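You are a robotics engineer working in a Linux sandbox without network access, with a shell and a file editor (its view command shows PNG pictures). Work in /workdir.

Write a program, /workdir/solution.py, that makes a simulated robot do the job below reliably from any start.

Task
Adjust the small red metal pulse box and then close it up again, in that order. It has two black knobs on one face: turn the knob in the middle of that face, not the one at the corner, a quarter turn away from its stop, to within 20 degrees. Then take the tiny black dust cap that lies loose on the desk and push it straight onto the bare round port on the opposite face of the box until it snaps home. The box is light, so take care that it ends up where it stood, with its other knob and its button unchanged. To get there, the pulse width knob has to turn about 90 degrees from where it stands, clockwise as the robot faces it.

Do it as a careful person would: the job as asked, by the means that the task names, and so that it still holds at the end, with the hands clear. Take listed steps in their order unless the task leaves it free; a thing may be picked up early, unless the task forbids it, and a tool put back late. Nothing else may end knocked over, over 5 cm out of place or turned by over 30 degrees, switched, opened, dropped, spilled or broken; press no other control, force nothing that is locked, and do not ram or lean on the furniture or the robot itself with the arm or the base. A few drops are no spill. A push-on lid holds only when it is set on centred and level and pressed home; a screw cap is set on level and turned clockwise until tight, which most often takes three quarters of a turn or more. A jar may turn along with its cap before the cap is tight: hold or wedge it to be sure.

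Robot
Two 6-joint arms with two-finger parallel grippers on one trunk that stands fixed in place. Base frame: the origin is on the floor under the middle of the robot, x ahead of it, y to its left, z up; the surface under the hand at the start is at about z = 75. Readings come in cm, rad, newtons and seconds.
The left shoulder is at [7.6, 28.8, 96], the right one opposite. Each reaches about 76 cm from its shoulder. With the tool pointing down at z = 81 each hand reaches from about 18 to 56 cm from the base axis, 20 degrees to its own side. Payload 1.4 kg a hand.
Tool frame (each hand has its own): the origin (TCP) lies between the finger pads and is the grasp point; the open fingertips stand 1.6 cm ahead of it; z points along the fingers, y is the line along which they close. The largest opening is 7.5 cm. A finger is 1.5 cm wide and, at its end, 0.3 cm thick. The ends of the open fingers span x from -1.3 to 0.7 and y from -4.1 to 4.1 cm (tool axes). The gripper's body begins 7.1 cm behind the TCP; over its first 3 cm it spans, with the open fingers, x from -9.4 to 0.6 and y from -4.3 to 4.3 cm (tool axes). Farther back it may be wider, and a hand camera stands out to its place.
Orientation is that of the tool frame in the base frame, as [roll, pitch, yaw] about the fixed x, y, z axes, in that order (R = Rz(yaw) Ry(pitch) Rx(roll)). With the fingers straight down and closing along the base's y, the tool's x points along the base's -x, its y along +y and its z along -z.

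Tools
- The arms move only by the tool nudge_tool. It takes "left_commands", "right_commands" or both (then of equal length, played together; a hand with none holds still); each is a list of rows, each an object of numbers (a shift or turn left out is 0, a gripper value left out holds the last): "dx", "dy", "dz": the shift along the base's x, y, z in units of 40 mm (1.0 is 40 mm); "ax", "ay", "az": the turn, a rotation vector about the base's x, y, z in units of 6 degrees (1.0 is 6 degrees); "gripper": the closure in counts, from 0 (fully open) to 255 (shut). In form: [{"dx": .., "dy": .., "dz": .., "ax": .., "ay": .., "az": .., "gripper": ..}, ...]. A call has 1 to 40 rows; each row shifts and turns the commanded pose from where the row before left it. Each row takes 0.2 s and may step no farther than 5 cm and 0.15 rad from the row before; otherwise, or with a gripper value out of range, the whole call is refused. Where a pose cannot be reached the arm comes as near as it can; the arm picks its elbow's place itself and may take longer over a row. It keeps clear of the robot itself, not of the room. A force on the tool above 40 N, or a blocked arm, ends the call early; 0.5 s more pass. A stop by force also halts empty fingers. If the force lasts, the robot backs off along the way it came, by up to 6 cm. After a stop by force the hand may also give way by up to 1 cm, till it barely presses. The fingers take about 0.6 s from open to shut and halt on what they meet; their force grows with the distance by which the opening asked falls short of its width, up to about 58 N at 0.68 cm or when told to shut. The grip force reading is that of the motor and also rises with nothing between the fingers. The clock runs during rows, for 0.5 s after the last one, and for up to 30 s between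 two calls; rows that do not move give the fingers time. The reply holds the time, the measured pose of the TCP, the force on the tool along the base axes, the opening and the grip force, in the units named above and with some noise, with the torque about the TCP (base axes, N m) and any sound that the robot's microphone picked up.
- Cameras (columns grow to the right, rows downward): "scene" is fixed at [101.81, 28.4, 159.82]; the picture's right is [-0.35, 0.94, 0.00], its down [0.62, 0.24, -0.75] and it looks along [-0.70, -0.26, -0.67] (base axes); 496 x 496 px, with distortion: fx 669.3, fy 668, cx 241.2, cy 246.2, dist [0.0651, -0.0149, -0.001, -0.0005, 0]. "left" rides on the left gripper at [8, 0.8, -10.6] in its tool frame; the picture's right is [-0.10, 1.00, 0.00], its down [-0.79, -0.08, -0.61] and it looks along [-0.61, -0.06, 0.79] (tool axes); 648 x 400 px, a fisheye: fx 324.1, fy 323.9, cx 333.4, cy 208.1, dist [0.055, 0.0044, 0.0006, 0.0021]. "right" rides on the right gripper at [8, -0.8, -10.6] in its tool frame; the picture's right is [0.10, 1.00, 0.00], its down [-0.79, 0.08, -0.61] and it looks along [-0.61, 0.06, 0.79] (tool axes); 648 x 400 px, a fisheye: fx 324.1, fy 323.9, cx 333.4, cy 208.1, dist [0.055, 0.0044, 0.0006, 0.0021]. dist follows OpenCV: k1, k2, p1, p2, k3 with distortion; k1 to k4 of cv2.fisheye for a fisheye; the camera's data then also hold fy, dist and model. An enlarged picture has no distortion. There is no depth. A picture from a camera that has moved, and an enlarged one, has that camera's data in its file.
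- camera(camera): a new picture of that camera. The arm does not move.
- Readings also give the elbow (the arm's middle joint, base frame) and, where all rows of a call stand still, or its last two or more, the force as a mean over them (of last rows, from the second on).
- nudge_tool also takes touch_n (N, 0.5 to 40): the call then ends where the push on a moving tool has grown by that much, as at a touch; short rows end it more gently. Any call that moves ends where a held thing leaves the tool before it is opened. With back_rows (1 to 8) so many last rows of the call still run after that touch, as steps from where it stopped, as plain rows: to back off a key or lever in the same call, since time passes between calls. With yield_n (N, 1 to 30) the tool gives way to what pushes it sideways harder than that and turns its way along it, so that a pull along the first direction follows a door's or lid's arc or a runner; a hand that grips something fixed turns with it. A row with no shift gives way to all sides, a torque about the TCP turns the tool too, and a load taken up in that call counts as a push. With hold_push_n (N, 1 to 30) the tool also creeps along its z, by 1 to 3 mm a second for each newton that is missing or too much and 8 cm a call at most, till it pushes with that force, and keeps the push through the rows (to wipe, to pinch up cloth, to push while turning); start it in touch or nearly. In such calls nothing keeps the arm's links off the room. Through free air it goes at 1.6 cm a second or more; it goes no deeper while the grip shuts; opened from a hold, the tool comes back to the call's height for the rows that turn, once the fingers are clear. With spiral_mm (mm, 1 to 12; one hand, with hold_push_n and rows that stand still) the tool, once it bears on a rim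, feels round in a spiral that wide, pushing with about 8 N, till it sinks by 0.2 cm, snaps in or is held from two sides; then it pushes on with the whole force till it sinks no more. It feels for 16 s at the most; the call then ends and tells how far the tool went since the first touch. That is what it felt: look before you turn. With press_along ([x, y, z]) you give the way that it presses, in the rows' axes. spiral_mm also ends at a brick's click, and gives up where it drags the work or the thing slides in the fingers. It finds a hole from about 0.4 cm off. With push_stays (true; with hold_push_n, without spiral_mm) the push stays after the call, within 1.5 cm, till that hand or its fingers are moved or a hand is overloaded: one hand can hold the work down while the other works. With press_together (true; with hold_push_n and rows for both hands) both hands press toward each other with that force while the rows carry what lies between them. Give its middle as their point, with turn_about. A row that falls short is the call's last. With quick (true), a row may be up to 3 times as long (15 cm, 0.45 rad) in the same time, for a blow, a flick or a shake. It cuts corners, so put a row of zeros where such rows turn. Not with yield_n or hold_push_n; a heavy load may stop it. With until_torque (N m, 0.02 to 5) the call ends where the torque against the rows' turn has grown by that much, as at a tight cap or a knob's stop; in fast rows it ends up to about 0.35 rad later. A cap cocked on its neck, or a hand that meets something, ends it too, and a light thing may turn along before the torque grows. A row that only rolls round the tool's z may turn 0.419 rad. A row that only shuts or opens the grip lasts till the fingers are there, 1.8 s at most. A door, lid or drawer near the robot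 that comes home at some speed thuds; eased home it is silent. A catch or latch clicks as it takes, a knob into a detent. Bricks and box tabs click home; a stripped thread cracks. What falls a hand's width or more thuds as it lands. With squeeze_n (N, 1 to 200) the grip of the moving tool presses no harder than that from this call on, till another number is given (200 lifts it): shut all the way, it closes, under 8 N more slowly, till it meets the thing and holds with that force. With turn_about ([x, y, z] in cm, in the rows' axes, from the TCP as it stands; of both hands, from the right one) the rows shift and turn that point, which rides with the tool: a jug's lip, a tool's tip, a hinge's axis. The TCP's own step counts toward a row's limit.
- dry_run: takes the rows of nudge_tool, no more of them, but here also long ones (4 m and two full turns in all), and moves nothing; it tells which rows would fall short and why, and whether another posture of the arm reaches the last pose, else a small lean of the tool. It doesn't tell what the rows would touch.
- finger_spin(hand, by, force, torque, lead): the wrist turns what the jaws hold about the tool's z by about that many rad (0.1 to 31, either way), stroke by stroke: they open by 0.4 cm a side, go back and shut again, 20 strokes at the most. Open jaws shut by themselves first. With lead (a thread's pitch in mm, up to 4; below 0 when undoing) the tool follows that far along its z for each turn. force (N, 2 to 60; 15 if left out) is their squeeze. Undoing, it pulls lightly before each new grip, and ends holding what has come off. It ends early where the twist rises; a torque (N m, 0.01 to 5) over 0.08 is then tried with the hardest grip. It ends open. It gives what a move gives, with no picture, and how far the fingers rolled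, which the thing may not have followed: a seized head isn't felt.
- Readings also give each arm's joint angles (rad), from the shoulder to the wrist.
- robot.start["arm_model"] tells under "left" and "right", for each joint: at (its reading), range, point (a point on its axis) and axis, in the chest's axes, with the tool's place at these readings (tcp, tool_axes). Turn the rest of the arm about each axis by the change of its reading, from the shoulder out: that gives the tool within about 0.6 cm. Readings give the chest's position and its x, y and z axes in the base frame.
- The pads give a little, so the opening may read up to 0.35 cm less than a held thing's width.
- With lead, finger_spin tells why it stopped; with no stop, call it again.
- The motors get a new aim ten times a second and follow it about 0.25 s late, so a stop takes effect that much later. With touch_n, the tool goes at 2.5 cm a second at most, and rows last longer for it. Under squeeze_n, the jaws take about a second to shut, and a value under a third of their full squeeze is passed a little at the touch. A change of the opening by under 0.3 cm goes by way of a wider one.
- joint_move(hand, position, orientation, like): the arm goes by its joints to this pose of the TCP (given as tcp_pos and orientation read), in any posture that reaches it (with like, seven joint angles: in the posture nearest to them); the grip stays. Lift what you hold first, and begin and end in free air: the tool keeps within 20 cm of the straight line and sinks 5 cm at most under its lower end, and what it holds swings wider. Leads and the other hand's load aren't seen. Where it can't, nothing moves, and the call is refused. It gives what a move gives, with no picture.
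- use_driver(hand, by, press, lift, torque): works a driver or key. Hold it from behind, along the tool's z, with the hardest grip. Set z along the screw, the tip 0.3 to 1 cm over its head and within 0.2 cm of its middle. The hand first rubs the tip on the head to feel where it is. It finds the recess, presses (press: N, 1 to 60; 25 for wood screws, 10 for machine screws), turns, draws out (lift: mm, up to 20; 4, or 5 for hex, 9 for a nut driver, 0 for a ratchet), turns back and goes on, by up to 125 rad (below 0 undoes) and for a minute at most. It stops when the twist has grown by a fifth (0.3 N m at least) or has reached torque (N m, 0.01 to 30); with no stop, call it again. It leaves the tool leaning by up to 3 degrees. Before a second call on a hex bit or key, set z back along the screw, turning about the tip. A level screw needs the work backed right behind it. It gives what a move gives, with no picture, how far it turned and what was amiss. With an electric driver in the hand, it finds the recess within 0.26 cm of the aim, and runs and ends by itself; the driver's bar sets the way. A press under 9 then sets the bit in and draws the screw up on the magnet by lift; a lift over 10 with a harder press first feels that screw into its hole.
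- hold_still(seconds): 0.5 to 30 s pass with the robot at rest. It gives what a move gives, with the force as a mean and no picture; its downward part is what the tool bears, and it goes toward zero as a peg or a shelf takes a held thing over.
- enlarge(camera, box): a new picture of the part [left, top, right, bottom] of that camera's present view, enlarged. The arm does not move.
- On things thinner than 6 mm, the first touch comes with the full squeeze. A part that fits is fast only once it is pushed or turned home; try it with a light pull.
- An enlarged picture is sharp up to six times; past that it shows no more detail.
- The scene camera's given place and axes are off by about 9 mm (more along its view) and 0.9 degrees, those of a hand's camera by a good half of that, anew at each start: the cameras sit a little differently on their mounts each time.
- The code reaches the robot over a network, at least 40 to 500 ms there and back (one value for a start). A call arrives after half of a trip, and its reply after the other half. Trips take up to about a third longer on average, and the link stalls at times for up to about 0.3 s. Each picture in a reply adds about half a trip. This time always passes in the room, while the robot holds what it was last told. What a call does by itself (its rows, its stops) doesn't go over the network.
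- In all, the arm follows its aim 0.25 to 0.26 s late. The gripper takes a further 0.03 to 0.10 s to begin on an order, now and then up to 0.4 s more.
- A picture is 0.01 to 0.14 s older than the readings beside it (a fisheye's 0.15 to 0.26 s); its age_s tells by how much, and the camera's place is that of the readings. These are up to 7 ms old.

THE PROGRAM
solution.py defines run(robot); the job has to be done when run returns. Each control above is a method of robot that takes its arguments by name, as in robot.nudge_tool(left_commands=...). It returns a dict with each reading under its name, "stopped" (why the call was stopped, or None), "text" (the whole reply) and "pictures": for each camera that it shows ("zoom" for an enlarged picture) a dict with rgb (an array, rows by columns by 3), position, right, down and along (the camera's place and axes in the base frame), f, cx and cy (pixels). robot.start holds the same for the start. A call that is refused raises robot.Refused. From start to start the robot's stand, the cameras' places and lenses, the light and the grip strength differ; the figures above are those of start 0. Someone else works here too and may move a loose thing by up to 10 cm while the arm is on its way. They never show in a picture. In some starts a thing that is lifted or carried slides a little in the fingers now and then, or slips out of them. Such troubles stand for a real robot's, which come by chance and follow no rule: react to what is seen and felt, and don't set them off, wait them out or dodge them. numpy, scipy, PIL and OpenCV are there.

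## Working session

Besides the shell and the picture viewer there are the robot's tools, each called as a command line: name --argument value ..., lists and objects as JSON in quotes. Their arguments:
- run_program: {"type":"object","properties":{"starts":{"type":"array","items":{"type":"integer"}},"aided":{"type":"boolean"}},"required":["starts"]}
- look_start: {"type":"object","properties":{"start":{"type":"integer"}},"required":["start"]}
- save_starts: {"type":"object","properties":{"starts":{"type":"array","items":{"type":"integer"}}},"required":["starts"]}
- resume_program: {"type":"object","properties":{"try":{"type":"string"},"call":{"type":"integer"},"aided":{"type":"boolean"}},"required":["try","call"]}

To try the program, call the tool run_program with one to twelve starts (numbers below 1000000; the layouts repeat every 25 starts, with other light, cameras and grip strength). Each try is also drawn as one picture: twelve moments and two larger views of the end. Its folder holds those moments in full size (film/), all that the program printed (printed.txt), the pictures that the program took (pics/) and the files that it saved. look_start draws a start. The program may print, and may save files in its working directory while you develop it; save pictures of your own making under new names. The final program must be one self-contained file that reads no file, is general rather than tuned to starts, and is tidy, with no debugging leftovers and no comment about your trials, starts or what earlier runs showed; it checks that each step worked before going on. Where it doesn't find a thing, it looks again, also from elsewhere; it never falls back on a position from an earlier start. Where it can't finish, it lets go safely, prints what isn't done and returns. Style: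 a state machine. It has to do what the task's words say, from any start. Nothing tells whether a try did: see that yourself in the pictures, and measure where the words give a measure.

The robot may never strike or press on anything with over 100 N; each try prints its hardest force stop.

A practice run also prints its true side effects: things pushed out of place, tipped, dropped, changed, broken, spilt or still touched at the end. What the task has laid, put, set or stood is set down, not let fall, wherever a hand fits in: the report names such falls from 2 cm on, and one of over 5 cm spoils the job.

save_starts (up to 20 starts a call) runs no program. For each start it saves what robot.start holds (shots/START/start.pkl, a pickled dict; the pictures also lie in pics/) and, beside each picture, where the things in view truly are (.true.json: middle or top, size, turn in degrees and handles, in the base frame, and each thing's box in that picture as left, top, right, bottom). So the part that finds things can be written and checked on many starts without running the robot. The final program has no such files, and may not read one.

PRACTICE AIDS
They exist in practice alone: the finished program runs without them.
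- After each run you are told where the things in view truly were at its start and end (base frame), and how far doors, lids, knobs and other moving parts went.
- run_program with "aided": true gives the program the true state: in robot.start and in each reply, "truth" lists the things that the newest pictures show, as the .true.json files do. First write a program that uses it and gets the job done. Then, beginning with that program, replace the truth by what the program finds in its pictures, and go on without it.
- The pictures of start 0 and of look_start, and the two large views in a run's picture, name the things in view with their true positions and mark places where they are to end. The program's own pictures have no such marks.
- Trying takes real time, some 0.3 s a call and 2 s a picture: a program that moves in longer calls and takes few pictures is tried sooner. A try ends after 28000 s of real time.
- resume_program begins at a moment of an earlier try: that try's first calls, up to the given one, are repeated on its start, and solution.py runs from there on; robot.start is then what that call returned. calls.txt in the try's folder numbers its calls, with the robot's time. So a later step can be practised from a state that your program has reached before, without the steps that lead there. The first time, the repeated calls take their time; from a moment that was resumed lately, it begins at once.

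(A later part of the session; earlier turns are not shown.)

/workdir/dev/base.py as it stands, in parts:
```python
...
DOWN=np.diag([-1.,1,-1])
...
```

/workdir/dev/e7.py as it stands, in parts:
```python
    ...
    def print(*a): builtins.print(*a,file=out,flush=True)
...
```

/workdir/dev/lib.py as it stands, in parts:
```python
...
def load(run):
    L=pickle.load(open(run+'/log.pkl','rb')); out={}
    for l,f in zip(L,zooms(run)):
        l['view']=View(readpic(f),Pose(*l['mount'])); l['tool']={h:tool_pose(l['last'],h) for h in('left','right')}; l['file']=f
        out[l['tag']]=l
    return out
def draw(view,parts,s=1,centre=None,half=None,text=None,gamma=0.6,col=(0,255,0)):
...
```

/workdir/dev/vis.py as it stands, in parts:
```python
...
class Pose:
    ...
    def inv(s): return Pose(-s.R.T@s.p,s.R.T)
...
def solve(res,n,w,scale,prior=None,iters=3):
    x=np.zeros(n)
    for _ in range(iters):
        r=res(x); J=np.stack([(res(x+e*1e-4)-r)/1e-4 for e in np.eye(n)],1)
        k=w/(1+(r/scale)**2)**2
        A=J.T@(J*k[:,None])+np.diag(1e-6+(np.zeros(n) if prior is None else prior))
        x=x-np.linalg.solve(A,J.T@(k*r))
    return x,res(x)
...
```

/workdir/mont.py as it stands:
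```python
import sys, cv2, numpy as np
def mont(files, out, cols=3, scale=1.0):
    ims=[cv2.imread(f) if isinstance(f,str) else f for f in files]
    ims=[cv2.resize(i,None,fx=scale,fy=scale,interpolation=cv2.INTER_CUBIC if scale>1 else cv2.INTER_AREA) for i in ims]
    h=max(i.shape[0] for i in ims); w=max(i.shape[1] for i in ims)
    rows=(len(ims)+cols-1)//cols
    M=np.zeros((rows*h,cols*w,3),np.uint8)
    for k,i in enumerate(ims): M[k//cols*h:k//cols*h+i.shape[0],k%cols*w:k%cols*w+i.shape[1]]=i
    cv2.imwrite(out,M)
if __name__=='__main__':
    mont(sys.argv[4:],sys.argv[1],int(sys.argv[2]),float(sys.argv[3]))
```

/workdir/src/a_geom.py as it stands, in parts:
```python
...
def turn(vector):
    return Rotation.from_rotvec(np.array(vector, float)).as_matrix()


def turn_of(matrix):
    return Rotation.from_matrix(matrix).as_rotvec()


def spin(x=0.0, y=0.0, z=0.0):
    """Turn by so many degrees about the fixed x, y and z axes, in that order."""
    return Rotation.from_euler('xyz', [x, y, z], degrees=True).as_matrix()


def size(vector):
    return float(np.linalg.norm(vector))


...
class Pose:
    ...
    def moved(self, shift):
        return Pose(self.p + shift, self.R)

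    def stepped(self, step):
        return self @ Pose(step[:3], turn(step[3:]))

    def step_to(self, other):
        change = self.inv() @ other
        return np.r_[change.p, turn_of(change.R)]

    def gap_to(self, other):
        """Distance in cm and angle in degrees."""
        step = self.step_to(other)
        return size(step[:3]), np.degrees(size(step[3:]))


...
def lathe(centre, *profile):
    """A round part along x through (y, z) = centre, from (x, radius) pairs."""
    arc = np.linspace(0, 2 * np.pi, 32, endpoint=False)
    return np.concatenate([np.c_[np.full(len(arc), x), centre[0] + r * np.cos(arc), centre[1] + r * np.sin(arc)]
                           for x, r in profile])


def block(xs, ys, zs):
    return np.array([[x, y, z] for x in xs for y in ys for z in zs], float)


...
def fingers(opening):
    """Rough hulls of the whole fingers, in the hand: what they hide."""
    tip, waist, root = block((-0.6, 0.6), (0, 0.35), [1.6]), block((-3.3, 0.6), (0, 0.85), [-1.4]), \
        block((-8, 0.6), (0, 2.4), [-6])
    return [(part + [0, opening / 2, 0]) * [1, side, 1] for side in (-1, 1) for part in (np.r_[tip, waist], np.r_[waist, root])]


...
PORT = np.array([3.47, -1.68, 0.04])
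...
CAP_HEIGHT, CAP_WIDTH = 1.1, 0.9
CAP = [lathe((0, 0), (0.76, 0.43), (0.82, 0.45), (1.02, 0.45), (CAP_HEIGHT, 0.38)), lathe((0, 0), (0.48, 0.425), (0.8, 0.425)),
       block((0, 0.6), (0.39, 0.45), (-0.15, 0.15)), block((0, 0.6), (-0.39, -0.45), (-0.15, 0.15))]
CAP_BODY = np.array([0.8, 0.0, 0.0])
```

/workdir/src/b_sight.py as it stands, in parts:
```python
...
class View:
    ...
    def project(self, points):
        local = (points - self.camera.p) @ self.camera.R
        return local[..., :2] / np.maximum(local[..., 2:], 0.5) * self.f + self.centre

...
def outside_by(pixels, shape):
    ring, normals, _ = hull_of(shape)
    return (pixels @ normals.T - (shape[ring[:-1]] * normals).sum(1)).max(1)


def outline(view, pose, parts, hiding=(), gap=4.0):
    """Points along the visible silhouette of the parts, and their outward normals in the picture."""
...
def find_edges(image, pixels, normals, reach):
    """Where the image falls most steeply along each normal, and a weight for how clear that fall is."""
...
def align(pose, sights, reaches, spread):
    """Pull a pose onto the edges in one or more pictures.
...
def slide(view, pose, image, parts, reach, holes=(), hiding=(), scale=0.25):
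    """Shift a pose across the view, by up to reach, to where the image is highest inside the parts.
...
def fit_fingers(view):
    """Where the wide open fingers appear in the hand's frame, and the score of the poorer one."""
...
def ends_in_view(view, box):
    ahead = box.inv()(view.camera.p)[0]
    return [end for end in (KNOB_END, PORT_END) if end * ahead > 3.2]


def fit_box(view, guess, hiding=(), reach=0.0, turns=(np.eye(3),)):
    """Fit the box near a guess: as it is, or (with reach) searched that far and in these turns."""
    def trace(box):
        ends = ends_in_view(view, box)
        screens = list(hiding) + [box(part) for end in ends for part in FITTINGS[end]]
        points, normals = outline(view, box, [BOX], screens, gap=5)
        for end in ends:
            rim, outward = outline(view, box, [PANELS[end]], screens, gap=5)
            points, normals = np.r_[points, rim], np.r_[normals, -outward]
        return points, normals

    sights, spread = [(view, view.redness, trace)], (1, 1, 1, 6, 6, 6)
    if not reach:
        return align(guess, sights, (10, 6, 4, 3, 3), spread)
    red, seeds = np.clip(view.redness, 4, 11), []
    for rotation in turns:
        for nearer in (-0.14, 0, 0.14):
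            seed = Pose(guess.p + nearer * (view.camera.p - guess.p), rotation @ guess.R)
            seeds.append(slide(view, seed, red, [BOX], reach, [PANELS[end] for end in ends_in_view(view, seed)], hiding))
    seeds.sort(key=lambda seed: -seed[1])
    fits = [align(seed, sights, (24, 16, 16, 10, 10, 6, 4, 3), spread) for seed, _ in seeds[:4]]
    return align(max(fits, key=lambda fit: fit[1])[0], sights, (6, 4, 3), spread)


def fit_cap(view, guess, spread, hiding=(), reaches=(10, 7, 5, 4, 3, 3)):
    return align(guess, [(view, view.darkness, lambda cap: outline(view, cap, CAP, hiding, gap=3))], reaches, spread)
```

View /workdir/v/a.png

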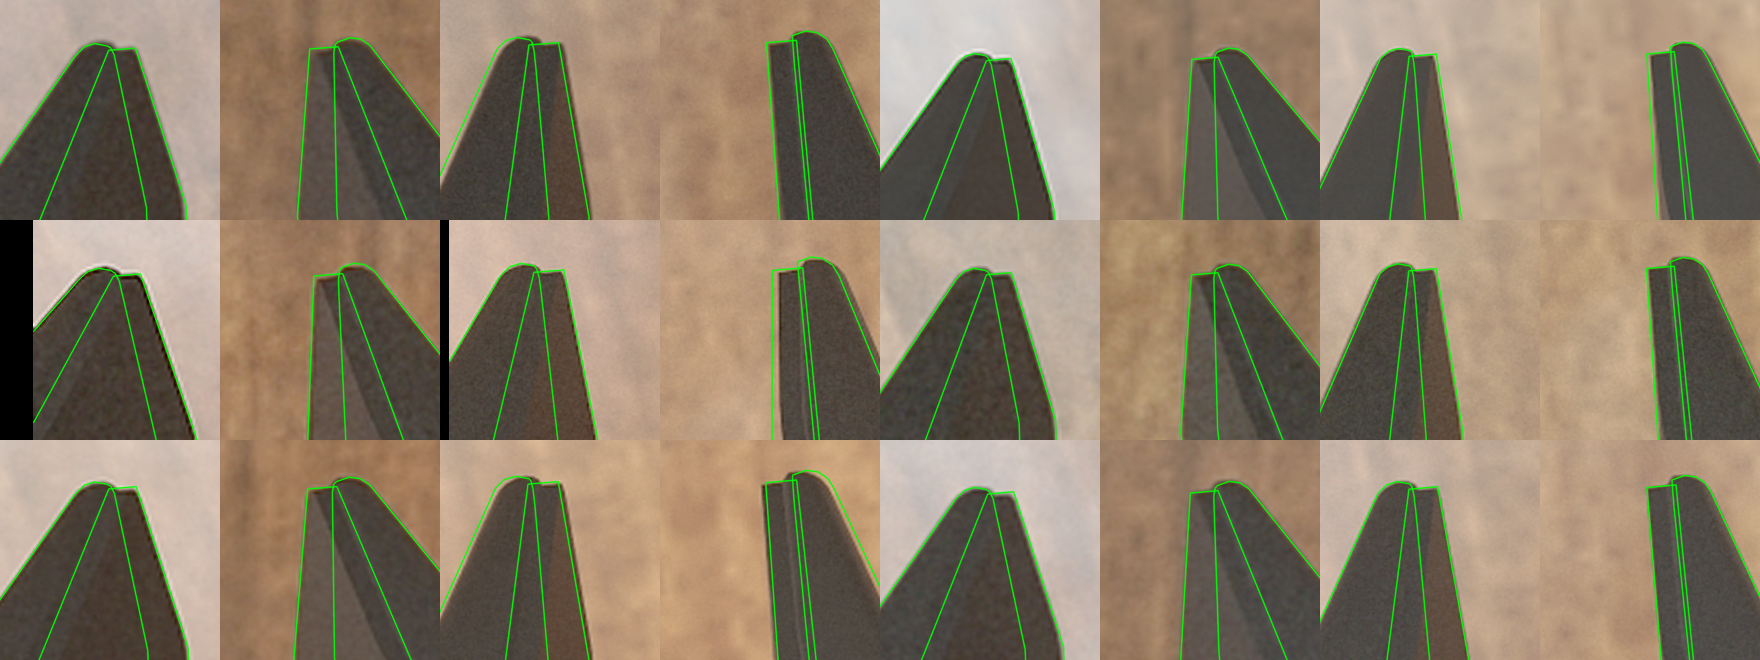

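```bash
cd /workdir && python - <<'E'
s=open('src/b_sight.py').read()
a=s.index("def fit_box"); b=s.index("def fit_cap")
s=s[:a]+'''def fit_box(view, guesses, hiding=(), holder=(), reach=0.0):
    """Fit the box near the guesses: as they are, or searched that far across and along the view.

    hiding: parts in front of it, in the view's frame; holder: fingers on it, in its own frame.
    """
    def trace(box):
        ends, side = ends_in_view(view, box), np.sign(box.inv()(view.camera.p)[1])
        screens = list(hiding) + [box(part) for end in ends for part in FITTINGS[end]]
        screens += [box(part) for part in holder if part[0, 1] * side > 0]
        points, normals = outline(view, box, [BOX], screens, gap=5)
        for end in ends:
            rim, outward = outline(view, box, [PANELS[end]], screens, gap=5)
            points, normals = np.r_[points, rim], np.r_[normals, -outward]
        return points, normals

    def nearer(box, share):
        return box.moved(share * (view.camera.p - box.p))

    def best(seeds, reaches):
        return max((align(seed, [(view, view.redness, trace)], reaches, (1, 1, 1, 6, 6, 6)) for seed in seeds),
                   key=lambda fit: fit[1])

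    if not reach:
        return best(guesses, (10, 6, 4, 3, 3))
    red = np.clip(view.redness, 4, 11)
    seeds = [slide(view, nearer(guess, share), red, [BOX], reach, [PANELS[end] for end in ends_in_view(view, guess)], hiding)
             for guess in guesses for share in (-0.16, -0.08, 0, 0.08, 0.16)]
    seeds.sort(key=lambda seed: -seed[1])
    fit = best([seed for seed, _ in seeds[:6]], (24, 16, 16, 10, 10, 6, 4, 3))
    for _ in range(2):
        seeds = [fit[0]] + [nearer(fit[0], share) for share in (-0.06, 0.06)]
        seeds += [fit[0].stepped(np.r_[0, 0, 0, sign * 0.14 * axis]) for axis in np.eye(3) for sign in (-1, 1)]
        fit = max(fit, best(seeds, (20, 12, 8, 5, 3, 3)), key=lambda one: one[1])
    return fit


'''+s[b:]
open('src/b_sight.py','w').write(s)
E
cat > an.py <<'E'
exec(open('dev/lib.py').read())
rng=np.random.default_rng(0); keep={}
for s in (0,4,6,12,22):
    L=load(f'runs/008_start{s}')
    c,sc=fit_fingers(L['f_open']['view'])
    for t,l in L.items():
        if l['h']=='left': l['view'].camera=c.inv()@l['view'].camera
    G=Pose([-.3,0,1.0],DOWN)
    for t in 'kr kl0 kl1 kl2 pr pl0 pl1 pl2'.split():
        l=L[t]; v=l['view']; h=l['h']; t0=time.time()
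        if h=='right':
            G=fit_box(v,[G.inv()],fingers(5.3),reach=1.5)[0].inv(); G.p[1]=0; continue
        g=l['tool'][h].inv()@l['tool']['right']@G.inv()
        hid=fingers(l['last'][h+'_width']); hold=[G(p) for p in fingers(5.3)]
        R=[]
        for k in range(5):
            ax=(g.p-v.camera.p)/size(g.p-v.camera.p)
            R.append(fit_box(v,[Pose(g.p,turn(ax*a)@g.R) for a in(-.17,0,.17)],hid,hold,3))
            if k==0: g0=R[0][0]
            g=g0.stepped(np.r_[rng.normal(0,1.2,3),rng.normal(0,.09,3)])
        b,sc=max(R,key=lambda r:r[1]); keep[s,t]=(b.p,b.R,G.p,G.R,c.p,c.R)
        print(s,t,b.inv(),[(round(r[1],2),round(b.gap_to(r[0])[0],2)) for r in R],round((time.time()-t0)/5,1))
pickle.dump(keep,open('v/keep.pkl','wb'))
E
python an.py
```

```text
0 kl0 <[-9.25  0.36 -1.43] [54.4 77.5 54.3]> [(0.8, 0.0), (0.8, 0.0), (0.8, 0.0), (0.8, 0.0), (0.8, 0.0)] 0.7
0 kl1 <[-7.57  0.15  0.14] [85.6 57.1 84.4]> [(0.88, 0.0), (0.88, 0.0), (0.87, 0.01), (0.57, 0.72), (0.88, 0.0)] 0.7
0 kl2 <[-6.76  0.03  0.17] [55.4 81.4 51.2]> [(0.76, 0.0), (0.76, 0.0), (0.76, 0.0), (0.76, 0.0), (0.76, 0.0)] 0.6
0 pl0 <[ 9.02 -2.47 -0.41] [ 68.1 -72.8 -66.6]> [(0.86, 0.0), (0.86, 0.0), (0.86, 0.0), (0.86, 0.0), (0.86, 0.0)] 0.6
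0 pl1 <[ 7.51 -1.68 -0.04] [ 70.3 -71.  -68.3]> [(0.88, 0.0), (0.88, 0.0), (0.88, 0.0), (0.88, 0.0), (0.88, 0.0)] 0.8
0 pl2 <[ 6.78 -1.64 -0.13] [ 70.6 -71.4 -68.2]> [(0.86, 0.0), (0.86, 0.0), (0.86, 0.0), (0.86, 0.0), (0.86, 0.0)] 0.7
4 kl0 <[-7.92 -0.67 -0.87] [55.9 77.3 61.4]> [(0.9, 0.0), (0.9, 0.0), (0.88, 0.01), (0.9, 0.0), (0.88, 0.01)] 0.7
4 kl1 <[-6.72  0.88 -1.27] [84.9 53.4 83.8]> [(0.92, 0.0), (0.92, 0.0), (0.92, 0.0), (0.92, 0.0), (0.92, 0.0)] 0.7
4 kl2 <[-5.31  1.43 -0.7 ] [54.5 73.8 49.2]> [(0.91, 0.0), (0.91, 0.0), (0.91, 0.0), (0.91, 0.0), (0.91, 0.01)] 0.6
4 pl0 <[10.72 -2.11 -0.16] [ 66.  -70.9 -60.7]> [(0.83, 0.0), (0.53, 1.53), (0.83, 0.0), (0.83, 0.0), (0.83, 0.0)] 0.7
4 pl1 <[ 8.74 -2.02 -0.19] [ 66.  -70.5 -60.7]> [(0.83, 0.0), (0.46, 2.17), (0.83, 0.0), (0.83, 0.0), (0.83, 0.0)] 0.5
4 pl2 <[ 7.94 -1.98 -0.27] [ 65.6 -70.8 -60.8]> [(0.82, 0.0), (0.82, 0.0), (0.66, 0.36), (0.82, 0.0), (0.82, 0.0)] 0.5
6 kl0 <[-9.36 -0.87  0.33] [57.8 79.1 48.8]> [(0.83, 0.01), (0.83, 0.0), (0.83, 0.01), (0.83, 0.01), (0.83, 0.01)] 0.6
6 kl1 <[-6.81 -0.55 -0.14] [82.8 54.4 85.3]> [(0.87, 0.01), (0.87, 0.01), (0.88, 0.03), (0.88, 0.0), (0.87, 0.01)] 0.7
6 kl2 <[-5.51 -0.59 -0.59] [52.8 76.9 52.5]> [(0.85, 0.0), (0.85, 0.0), (0.85, 0.0), (0.85, 0.0), (0.85, 0.0)] 0.8
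6 pl0 <[10.52 -1.98  0.06] [ 65.7 -74.4 -69.7]> [(0.88, 0.0), (0.88, 0.01), (0.88, 0.01), (0.88, 0.0), (0.88, 0.0)] 0.5
6 pl1 <[ 8.54 -2.15 -0.03] [ 66.6 -74.3 -69.4]> [(0.88, 0.01), (0.88, 0.01), (0.88, 0.01), (0.88, 0.0), (0.88, 0.01)] 0.7
6 pl2 <[ 7.76 -2.12 -0.12] [ 66.3 -74.1 -69.5]> [(0.89, 0.0), (0.89, 0.01), (0.89, 0.01), (0.89, 0.0), (0.89, 0.0)] 0.6
12 kl0 <[-9.22  0.85  0.17] [56.8 80.1 49.4]> [(0.82, 0.0), (0.82, 0.0), (0.82, 0.0), (0.82, 0.0), (0.82, 0.0)] 0.8
12 kl1 <[-7.79  0.18  0.01] [84.6 56.9 85.2]> [(0.9, 0.0), (0.9, 0.0), (0.9, 0.0), (0.9, 0.0), (0.9, 0.0)] 0.9
12 kl2 <[-6.97  0.2   0.1 ] [55.8 82.1 50.6]> [(0.84, 0.0), (0.85, 0.0), (0.84, 0.0), (0.84, 0.0), (0.85, 0.0)] 0.9
12 pl0 <[ 8.   -3.74 -0.16] [ 70.  -74.4 -69.8]> [(0.85, 0.01), (0.85, 0.0), (0.85, 0.0), (0.85, 0.0), (0.85, 0.0)] 0.7
12 pl1 <[ 7.9  -1.95  0.26] [ 70.4 -70.3 -68.8]> [(0.84, 0.02), (0.84, 0.02), (0.86, 0.0), (0.84, 0.02), (0.84, 0.02)] 0.7
12 pl2 <[ 6.96 -1.61 -0.02] [ 69.6 -72.6 -69.1]> [(0.91, 0.0), (0.91, 0.02), (0.91, 0.01), (0.91, 0.03), (0.91, 0.03)] 0.7
22 kl0 <[-9.75  1.88 -0.66] [59.9 82.1 47.4]> [(0.79, 0.02), (0.82, 0.0), (0.78, 0.02), (0.75, 0.03), (0.81, 0.01)] 0.7
22 kl1 <[-6.59  0.34 -0.1 ] [84.5 56.4 86. ]> [(0.91, 0.0), (0.91, 0.0), (0.91, 0.0), (0.91, 0.0), (0.91, 0.0)] 0.8
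22 kl2 <[-6.24 -0.79 -0.22] [54.  75.9 49.1]> [(0.81, 0.0), (0.81, 0.0), (0.81, 0.0), (0.81, 0.0), (0.81, 0.0)] 0.8
22 pl0 <[ 7.93 -2.91 -1.26] [ 71.  -77.9 -70.1]> [(0.89, 0.0), (0.89, 0.0), (0.8, 0.09), (0.89, 0.0), (0.89, 0.01)] 0.7
22 pl1 <[ 6.8  -2.11  0.03] [ 69.  -70.2 -69.6]> [(0.87, 0.0), (0.87, 0.0), (0.87, 0.0), (0.87, 0.0), (0.86, 0.03)] 0.6
22 pl2 <[ 6.05 -1.7   0.05] [ 68.9 -70.3 -69.8]> [(0.86, 0.04), (0.86, 0.04), (0.86, 0.04), (0.87, 0.05), (0.88, 0.0)] 0.6
```

```bash
cd /workdir && cat > an.py <<'E'
exec(open('dev/lib.py').read())
def capmodel(rt=.38,zt=1.1,z1=1.02,rh=.45,z2=.82,z3=.76,rb=.425,z4=.48,ri=.39,ro=.45,hw=.15,zl=.6):
    return [lathe((0,0),(z3,rb),(z2,rh),(z1,rh),(zt,rt)),lathe((0,0),(z4,rb),(.85,rb)),block((0,zl),(ri,ro),(-hw,hw)),block((0,zl),(-ri,-ro),(-hw,hw))]
STAND=np.array([[0,1,0],[0,0,1],[1,0,0.]])  # x up, y along base x
V=[]
cal={s:fit_fingers(load(f'runs/008_start{s}')['f_open']['view'])[0] for s in(0,2,4,6,12)}
for run,s,tags in [('009',0,None)]+[('008',s,('cap8','cap5','cap3')) for s in cal]:
    L=load(f'runs/{run}_start{s}')
    for t in tags or L:
        l=L[t]; v=l['view']; v.camera=cal[s].inv()@v.camera
        tr=[x for x in l['truth'] if x['name']=='pulse box dust cap']
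        if not tr: continue
        g=l['tool']['left'].inv()@Pose(np.r_[tr[0]['centre'][:2],75],STAND); hid=fingers(l['last']['left_width'])
        p,con=slide(v,g,np.clip(v.darkness,-22,-10),CAP,2.5,hiding=hid)
        fs=[fit_cap(v,p.moved(k*(v.camera.p-p.p)),(1,1,1,10,4,4),hid) for k in(-.08,0,.08)]
        p,sc=max(fs,key=lambda f:f[1]); print(run,s,t,g,p,np.degrees(g.step_to(p)[3:]).round(1),round(sc,2),round(con,1))
        V.append([v,p,hid,g])
names='rt z1 z2 z3 rb z4 ri ro hw zt'.split(); sh=np.array([.38,1.02,.82,.76,.425,.48,.39,.45,.15,1.1])
model=lambda s:capmodel(**dict(zip(names,s)))
for it in range(8):
    n=len(sh); A=np.zeros((n+6*len(V),)*2); B=np.zeros(len(A)); tot=[]
    for k,(v,p,hid,g) in enumerate(V):
        parts=model(sh); P,N=outline(v,p,parts,hid,2); Q,w=find_edges(v.darkness,v.project(p(P)),N,4)
        # which part, by support
        def res(s,x):
            ps=[v.project(p.stepped(x)(a)) for a in model(s)]
            return np.min([outside_by(Q,a) for a in ps],0)
        r=res(sh,np.zeros(6))
        J=np.stack([(res(sh+e*1e-3,np.zeros(6))-r)/1e-3 for e in np.eye(n)]+[(res(sh,e*1e-3)-r)/1e-3 for e in np.eye(6)],1)
        ww=w/(1+(r/1.2)**2)**2; ix=np.r_[:n,n+6*k:n+6*k+6]
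        A[np.ix_(ix,ix)]+=J.T@(J*ww[:,None]); B[ix]+=J.T@(ww*r); tot.append(np.abs(r))
    A+=np.diag(np.r_[np.full(n,300),np.tile([1,1,1,30,100,100],len(V))]); x=-np.linalg.solve(A,B)
    sh+=x[:n]
    for k,a in enumerate(V): a[1]=a[1].stepped(x[n+6*k:n+6*k+6])
print(dict(zip(names,sh.round(3).tolist())),np.median(np.concatenate(tot)))
for v,p,hid,g in V: print(p,(p.p-g.p).round(2),np.degrees(g.step_to(p)[3:]).round(1))
mont([draw(v,[p(a) for a in model(sh)],2,p([.55,0,0]),190) for v,p,hid,g in V[:15]],'v/a.png',5,1)
E
python an.py
```

```text
009 0 c0_20 <[1.59 0.02 4.  ] [-58.5  83.4  83.5]> <[ 1.31 -0.58  3.85] [-57.8  82.   82.9]> [ 0.3 -1.2 -1. ] 0.95 7.0
009 0 c0_40 <[ 1.75 -0.04  3.83] [-45.2  97.7  97.3]> <[ 1.4  -0.71  3.54] [-43.8  97.   96.8]> [ 0.5 -1.4 -0.3] 0.94 8.6
009 0 c-40_40 <[ 1.8  -0.09  3.81] [-26.1 119.9  56. ]> <[ 1.25 -0.34  3.68] [-26.  119.4  57.1]> [-0.8 -0.3  0.4] 0.81 7.8
009 0 c40_40 <[ 1.86 -0.02  3.81] [-61.8  62.1 133.3]> <[ 1.87 -0.58  3.34] [-59.3  62.7 131.5]> [ 1.9 -1.7 -1. ] 0.96 6.6
009 0 c-75_40 <[1.81 0.   3.86] [ -8.  129.1  16.9]> <[ 1.27 -0.11  4.19] [ -9.2 127.4  17.8]> [-1.2 -1.5 -0.8] 0.85 8.6
008 0 cap8 <[0.07 0.   8.48] [-69.4  69.5  69.2]> <[-0.12 -0.59  8.7 ] [-68.6  69.2  67.7]> [ 1.3 -0.4 -1. ] 0.85 9.0
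008 0 cap5 <[-0.08 -0.03  5.65] [-69.2  69.1  69.3]> <[-0.16 -0.57  5.69] [-69.1  68.2  68.3]> [ 0.4 -0.3 -1.1] 0.87 8.9
008 0 cap3 <[0.02 0.08 3.85] [-69.2  69.3  69.4]> <[-0.04 -0.49  3.92] [-69.2  68.5  68. ]> [ 0.7 -0.1 -1.3] 0.83 6.7
008 2 cap8 <[ 0.54 -0.27  7.78] [-68.7  73.3  71.3]> <[-0.09 -1.13  7.56] [-66.1  73.9  67.7]> [ 3.9 -0.6 -1.2] 0.88 9.0
008 2 cap5 <[0.22 0.04 6.07] [-69.   72.4  70.9]> <[-0.71 -0.95  5.62] [-67.   72.   67.8]> [ 3.  -0.9 -1.7] 0.89 9.1
008 2 cap3 <[-1.   -0.34  3.84] [-69.4  69.5  69.2]> <[-1.65 -1.12  3.68] [-67.1  69.4  66.9]> [ 2.7 -0.9 -1. ] 0.93 7.7
008 4 cap8 <[-2.77 -2.12  8.94] [-69.1  70.4  69.7]> <[-2.5  -2.3   8.96] [-63.7  72.5  68.1]> [ 4.6 -1.6  1.6] 0.97 9.3
008 4 cap5 <[-2.63 -1.82  7.73] [-69.2  70.3  69.8]> <[-2.38 -1.94  7.74] [-64.6  71.1  70.1]> [ 2.8 -2.5  1.7] 0.94 9.0
008 4 cap3 <[-2.43 -1.55  6.4 ] [-69.3  70.4  69.8]> <[-2.23 -1.68  6.36] [-64.4  71.   70.1]> [ 2.9 -2.7  1.6] 0.99 8.8
008 6 cap8 <[ 0.2  -0.08  8.55] [-69.1  69.5  69.4]> <[0.23 0.32 8.73] [-69.6  72.2  69.5]> [0.2 1.9 1.6] 0.88 9.2
008 6 cap5 <[-0.1   0.04  5.48] [-69.3  68.9  69.2]> <[-0.1   0.31  5.51] [-70.2  72.   69.3]> [0.1 2.4 1.7] 0.96 7.2
008 6 cap3 <[-0.   -0.07  3.72] [-69.4  69.4  69.4]> <[-0.15  0.22  3.8 ] [-70.2  71.9  70.1]> [-0.4  1.9  1.8] 0.88 4.8
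008 12 cap8 <[0.06 0.03 8.45] [-69.6  69.2  69.5]> <[ 0.13 -0.79  8.44] [-66.6  67.6  70.6]> [ 0.8 -3.   0.4] 0.84 9.2
008 12 cap5 <[-0.02  0.08  5.48] [-69.1  69.2  69.5]> <[ 0.02 -0.61  5.41] [-66.2  67.2  70.3]> [ 0.8 -3.2 -0.1] 0.86 7.6
008 12 cap3 <[-0.15 -0.    3.77] [-69.1  68.9  69.2]> <[-0.09 -0.55  3.76] [-66.3  66.9  70.1]> [ 0.7 -3.1 -0. ] 0.9 5.3
{'rt': 0.405, 'z1': 1.035, 'z2': 0.85, 'z3': 0.697, 'rb': 0.422, 'z4': 0.496, 'ri': 0.38, 'ro': 0.439, 'hw': 0.145, 'zt': 1.105} 0.14556019004675136
<[ 1.29 -0.58  3.91] [-58.   82.1  81.6]> [-0.3  -0.59 -0.09] [ 1.1 -1.  -1.8]
<[ 1.38 -0.71  3.6 ] [-44.3  96.8  95.4]> [-0.37 -0.67 -0.23] [ 1.2 -1.4 -1.3]
<[ 1.22 -0.34  3.76] [-25.9 119.3  54.8]> [-0.58 -0.26 -0.05] [ 0.8 -0.7 -0.6]
<[ 1.85 -0.59  3.4 ] [-60.5  60.9 131.5]> [-0.01 -0.57 -0.41] [ 0.8 -1.3 -2. ]
<[ 1.41 -0.09  3.97] [ -8.9 129.2  17.6]> [-0.39 -0.09  0.11] [-0.8  0.2 -0.4]
<[-0.11 -0.59  8.69] [-68.4  69.5  67.9]> [-0.17 -0.59  0.21] [ 1.4 -0.3 -0.6]
<[-0.13 -0.57  5.66] [-68.5  68.7  67.6]> [-0.05 -0.54  0.01] [ 1.3 -0.2 -1.1]
<[-0.02 -0.49  3.89] [-68.7  68.6  67.5]> [-0.04 -0.57  0.04] [ 1.3 -0.3 -1.4]
<[-0.09 -1.13  7.57] [-65.6  74.1  67.5]> [-0.63 -0.86 -0.21] [ 4.3 -0.7 -1. ]
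<[-0.68 -0.94  5.57] [-66.3  72.3  66.9]> [-0.89 -0.98 -0.49] [ 4.1 -0.9 -1.8]
<[-1.62 -1.11  3.64] [-66.6  70.   65.6]> [-0.62 -0.77 -0.2 ] [ 4.  -0.6 -1.3]
<[-2.43 -2.28  8.83] [-63.5  72.1  67.9]> [ 0.34 -0.16 -0.1 ] [ 4.8 -1.9  1.2]
<[-2.34 -1.93  7.69] [-64.   71.6  69.3]> [ 0.29 -0.11 -0.04] [ 3.8 -2.3  1.6]
<[-2.19 -1.67  6.32] [-64.   71.2  69.4]> [ 0.24 -0.12 -0.09] [ 3.6 -2.7  1.5]
<[0.29 0.33 8.64] [-69.4  73.1  68.6]> [0.08 0.41 0.09] [1.1 2.5 1.7]
<[-0.06  0.31  5.47] [-70.   72.2  68.6]> [ 0.04  0.27 -0.01] [0.6 2.6 1.5]
<[-0.13  0.23  3.78] [-69.9  72.6  69.1]> [-0.13  0.31  0.06] [0.5 2.3 1.6]
<[ 0.19 -0.79  8.33] [-66.5  67.1  70.6]> [ 0.13 -0.82 -0.12] [ 0.7 -3.4  0.1]
<[ 0.05 -0.6   5.39] [-65.9  67.4  69.9]> [ 0.06 -0.68 -0.09] [ 1.3 -3.1 -0.1]
<[-0.06 -0.55  3.72] [-66.3  66.9  69.5]> [ 0.09 -0.55 -0.05] [ 1.1 -3.1 -0.4]
```

View /workdir/v/a.png

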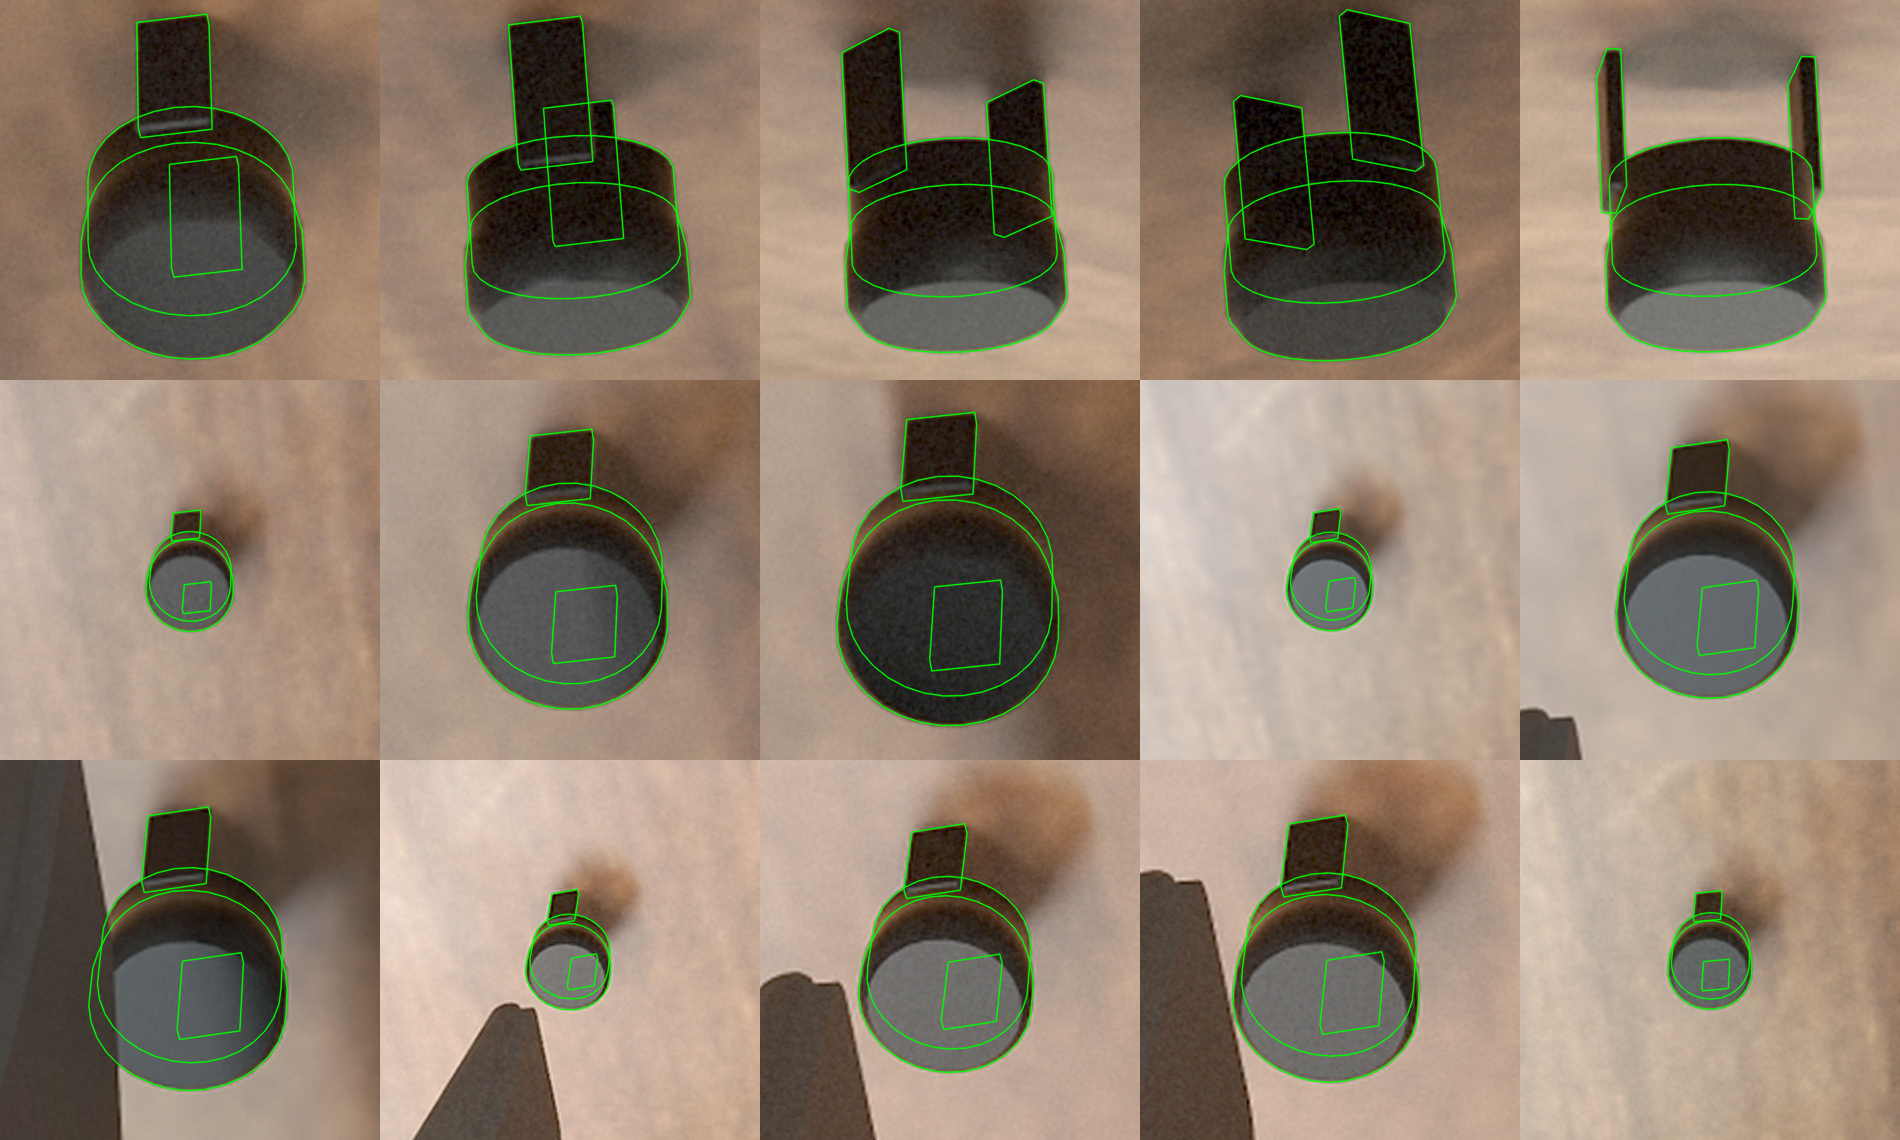

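```bash
cd /workdir && python - <<'E'
s=open('src/a_geom.py').read()
a=s.index("CAP = [lathe"); b=s.index("CAP_BODY")
s=s[:a]+'''CAP = [lathe((0, 0), (0.7, 0.422), (0.85, 0.45), (1.035, 0.45), (CAP_HEIGHT, 0.405)), lathe((0, 0), (0.496, 0.422), (0.85, 0.422)),
       block((0, 0.6), (0.38, 0.44), (-0.145, 0.145)), block((0, 0.6), (-0.38, -0.44), (-0.145, 0.145))]
'''+s[b:]
open('src/a_geom.py','w').write(s)
E
cat > src/c_arm.py <<'E'


# ---------------------------------------------------------------- the arms

class Trouble(Exception):
    """A step did not work."""


class Blocked(Trouble):
    """The arm was stopped on its way."""


class Slipped(Trouble):
    """A hand lost what it held."""

    def __init__(self, arm):
        super().__init__(f'the {arm.name} hand lost what it held')
        self.arm = arm


class Linkage:
    """An arm's kinematics, from the robot's own model."""
    MOVING = [0, 1, 3, 4, 5, 6]

    def __init__(self, start, name):
        model, chest = start['arm_model'][name], Pose(start['chest position'], np.array(start['chest axes']).T)
        self.rest, self.limits = np.array(model['at'])[self.MOVING], np.array(model['range'])[self.MOVING]
        self.points = chest(np.array(model['point'])[self.MOVING])
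        axes = np.array(model['axis'])[self.MOVING] @ chest.R.T
        self.axes = axes / np.linalg.norm(axes, axis=1)[:, None]
        self.tool = Pose(chest(model['tcp']), turn(turn_of(chest.R @ np.array(model['tool_axes']).T)))

    def forward(self, joints):
        """The tool's pose and the Jacobian."""
        frame, axes, points = Pose(), [], []
        for axis, point, angle in zip(self.axes, self.points, joints - self.rest):
            axes.append(frame.R @ axis)
            points.append(frame(point))
            rotation = turn(axis * angle)
            frame = frame @ Pose(point - rotation @ point, rotation)
        tool = frame @ self.tool
        return tool, np.r_[np.cross(axes, tool.p - np.array(points)).T, np.array(axes).T]

    def inverse(self, goal, joints=None):
        """The joint angles for a pose, or None."""
        joints, scale = self.rest if joints is None else joints, np.array([1, 1, 1, 20, 20, 20.0])
        for _ in range(40):
            tool, jacobian = self.forward(joints)
            miss, jacobian = np.r_[goal.p - tool.p, turn_of(goal.R @ tool.R.T)] * scale, jacobian * scale[:, None]
            if size(miss) < 1e-3:
                return joints
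            step = np.linalg.solve(jacobian.T @ jacobian + 1e-3 * np.eye(6), jacobian.T @ miss)
            joints = joints + step * min(1, 0.3 / max(np.abs(step).max(), 1e-9))
        return None

    def leeway(self, goal):
        """Degrees that the tightest joint has to spare at a pose; a stretched elbow counts as tight."""
        joints = self.inverse(goal)
        if joints is None:
            return -180.0
        return float(np.degrees(min(np.r_[joints - self.limits[:, 0], self.limits[:, 1] - joints].min(),
                                    self.limits[2, 1] - 0.35 - joints[2])))
E
cat > an.py <<'E'
exec(open('dev/lib.py').read())
st=pickle.load(open('shots/0/start.pkl','rb')); K={h:Linkage(st,h) for h in('left','right')}
def q(h,g):
    j=K[h].inverse(g); return None if j is None else np.degrees(j).round().astype(int).tolist()
print('pick')
for c in((47,10),(52,5),(52,10),(57,0),(62,10),(40,10),(30,-8),(38,-14)):
    print(c,[(l,round(K['left'].leeway(Pose((*c,77),spin(y=-l)@DOWN)))) for l in(0,10,20,30,40)],q('left',Pose((*c,77),spin(y=-20)@DOWN)))
G=Pose([-.3,0,.8],DOWN)
def canon(th):
    x=-np.array([np.sin(np.radians(th)),0,np.cos(np.radians(th))]); z=np.array([0,1.,0]); return Pose([0,0,1.6]-x*.45,np.c_[x,np.cross(z,x),z])
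for th in(20,0,-42,56):
  for az in (90,105,120,135,150):
    out=[]
    for c in((33.5,-8.1),(38.5,-13.1),(38.5,-8.1)):
        B=Pose((*c,80),spin(y=-35,z=az)); 
        t=B@Pose(PORT)@canon(th).inv(); t2=B@Pose(PORT+[8,0,0])@canon(th).inv()
        out.append((round(K['right'].leeway(B@G)),round(K['left'].leeway(t)),round(K['left'].leeway(t2))))
    print(th,az,out,q('right',B@G),q('left',t))
E
python an.py
```

```text
pick
(47, 10) [(0, 28), (10, 46), (20, 62), (30, 51), (40, 40)] [27, 45, 91, 26, 99, 25]
(52, 5) [(0, -180), (10, 25), (20, 48), (30, 66), (40, 62)] [29, 60, 63, 40, 100, 28]
(52, 10) [(0, -180), (10, 35), (20, 54), (30, 66), (40, 53)] [24, 54, 74, 34, 98, 23]
(57, 0) [(0, -180), (10, -180), (20, -180), (30, 38), (40, 56)] None
(62, 10) [(0, -180), (10, -180), (20, -180), (30, 42), (40, 57)] None
(40, 10) [(0, 42), (10, 56), (20, 44), (30, 34), (40, 25)] [32, 34, 111, 18, 100, 30]
(30, -8) [(0, 34), (10, 44), (20, 53), (30, 59), (40, 52)] [59, 46, 88, 35, 107, 58]
(38, -14) [(0, -180), (10, -180), (20, 31), (30, 45), (40, 54)] [55, 71, 40, 57, 106, 54]
20 90 [(27, -90, -73), (37, -94, -80), (40, -84, -68)] [25, 27, 115, 21, 59, -60] [28, 43, 97, 33, 33, 202]
20 105 [(35, -5, -16), (31, -3, -11), (39, -11, -23)] [24, 32, 106, 35, 56, -79] [32, 33, 119, -3, 39, -129]
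20 120 [(25, 11, 0), (13, 17, 14), (21, 12, 7)] [24, 38, 97, 50, 55, -97] [37, 28, 133, -28, 52, -106]
20 135 [(8, 7, -6), (-4, 24, 10), (4, 15, 1)] [25, 44, 87, 63, 57, -114] [45, 26, 140, -41, 70, -90]
20 150 [(-8, 8, -2), (-18, 25, 13), (-12, 15, 3)] [26, 49, 77, 75, 62, -130] [54, 27, 140, -45, 90, -76]
0 90 [(27, -7, -19), (37, -6, -15), (40, -13, -24)] [25, 27, 115, 21, 59, -60] [34, 32, 125, -15, 47, -131]
0 105 [(35, 11, 0), (31, 11, 6), (39, 6, 0)] [24, 32, 106, 35, 56, -79] [40, 28, 135, -33, 62, -112]
0 120 [(25, 8, -5), (13, 24, 11), (21, 16, 3)] [24, 38, 97, 50, 55, -97] [48, 27, 139, -41, 81, -97]
0 135 [(8, 12, 0), (-4, 29, 15), (4, 18, 4)] [25, 44, 87, 63, 57, -114] [57, 28, 137, -40, 100, -83]
0 150 [(-8, 21, 13), (-18, 38, 27), (-12, 25, 15)] [26, 49, 77, 75, 62, -130] [64, 31, 130, -31, 117, -69]
-42 90 [(27, 10, -4), (37, 10, 7), (40, 8, 3)] [25, 27, 115, 21, 59, -60] [54, 41, 139, -64, 101, -110]
-42 105 [(35, 17, 0), (31, 21, 16), (39, 19, 5)] [24, 32, 106, 35, 56, -79] [62, 41, 133, -55, 121, -99]
-42 120 [(25, 29, 14), (13, 37, 28), (21, 32, 16)] [24, 38, 97, 50, 55, -97] [67, 43, 123, -36, 138, -84]
-42 135 [(8, 25, 24), (-4, 27, 25), (4, 28, 26)] [25, 44, 87, 63, 57, -114] [70, 48, 105, -5, 150, -61]
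-42 150 [(-8, 24, 20), (-18, 23, 21), (-12, 23, 24)] [26, 49, 77, 75, 62, -130] [71, 60, 76, 41, 155, -28]
56 90 [(27, -180, -69), (37, -180, -180), (40, -180, -180)] [25, 27, 115, 21, 59, -60] None
56 105 [(35, -58, -37), (31, -180, -60), (39, -43, -34)] [24, 32, 106, 35, 56, -79] [26, 79, 38, 109, 27, 161]
56 120 [(25, -87, -69), (13, -94, -80), (21, -77, -61)] [24, 38, 97, 50, 55, -97] [26, 123, -58, 130, 19, 195]
56 135 [(8, 11, 6), (-4, 15, 12), (4, 3, -5)] [25, 44, 87, 63, 57, -114] [29, 38, 120, -11, 22, -115]
56 150 [(-8, 8, -8), (-18, 25, 9), (-12, 18, 2)] [26, 49, 77, 75, 62, -130] [34, 35, 137, -50, 38, -86]
```

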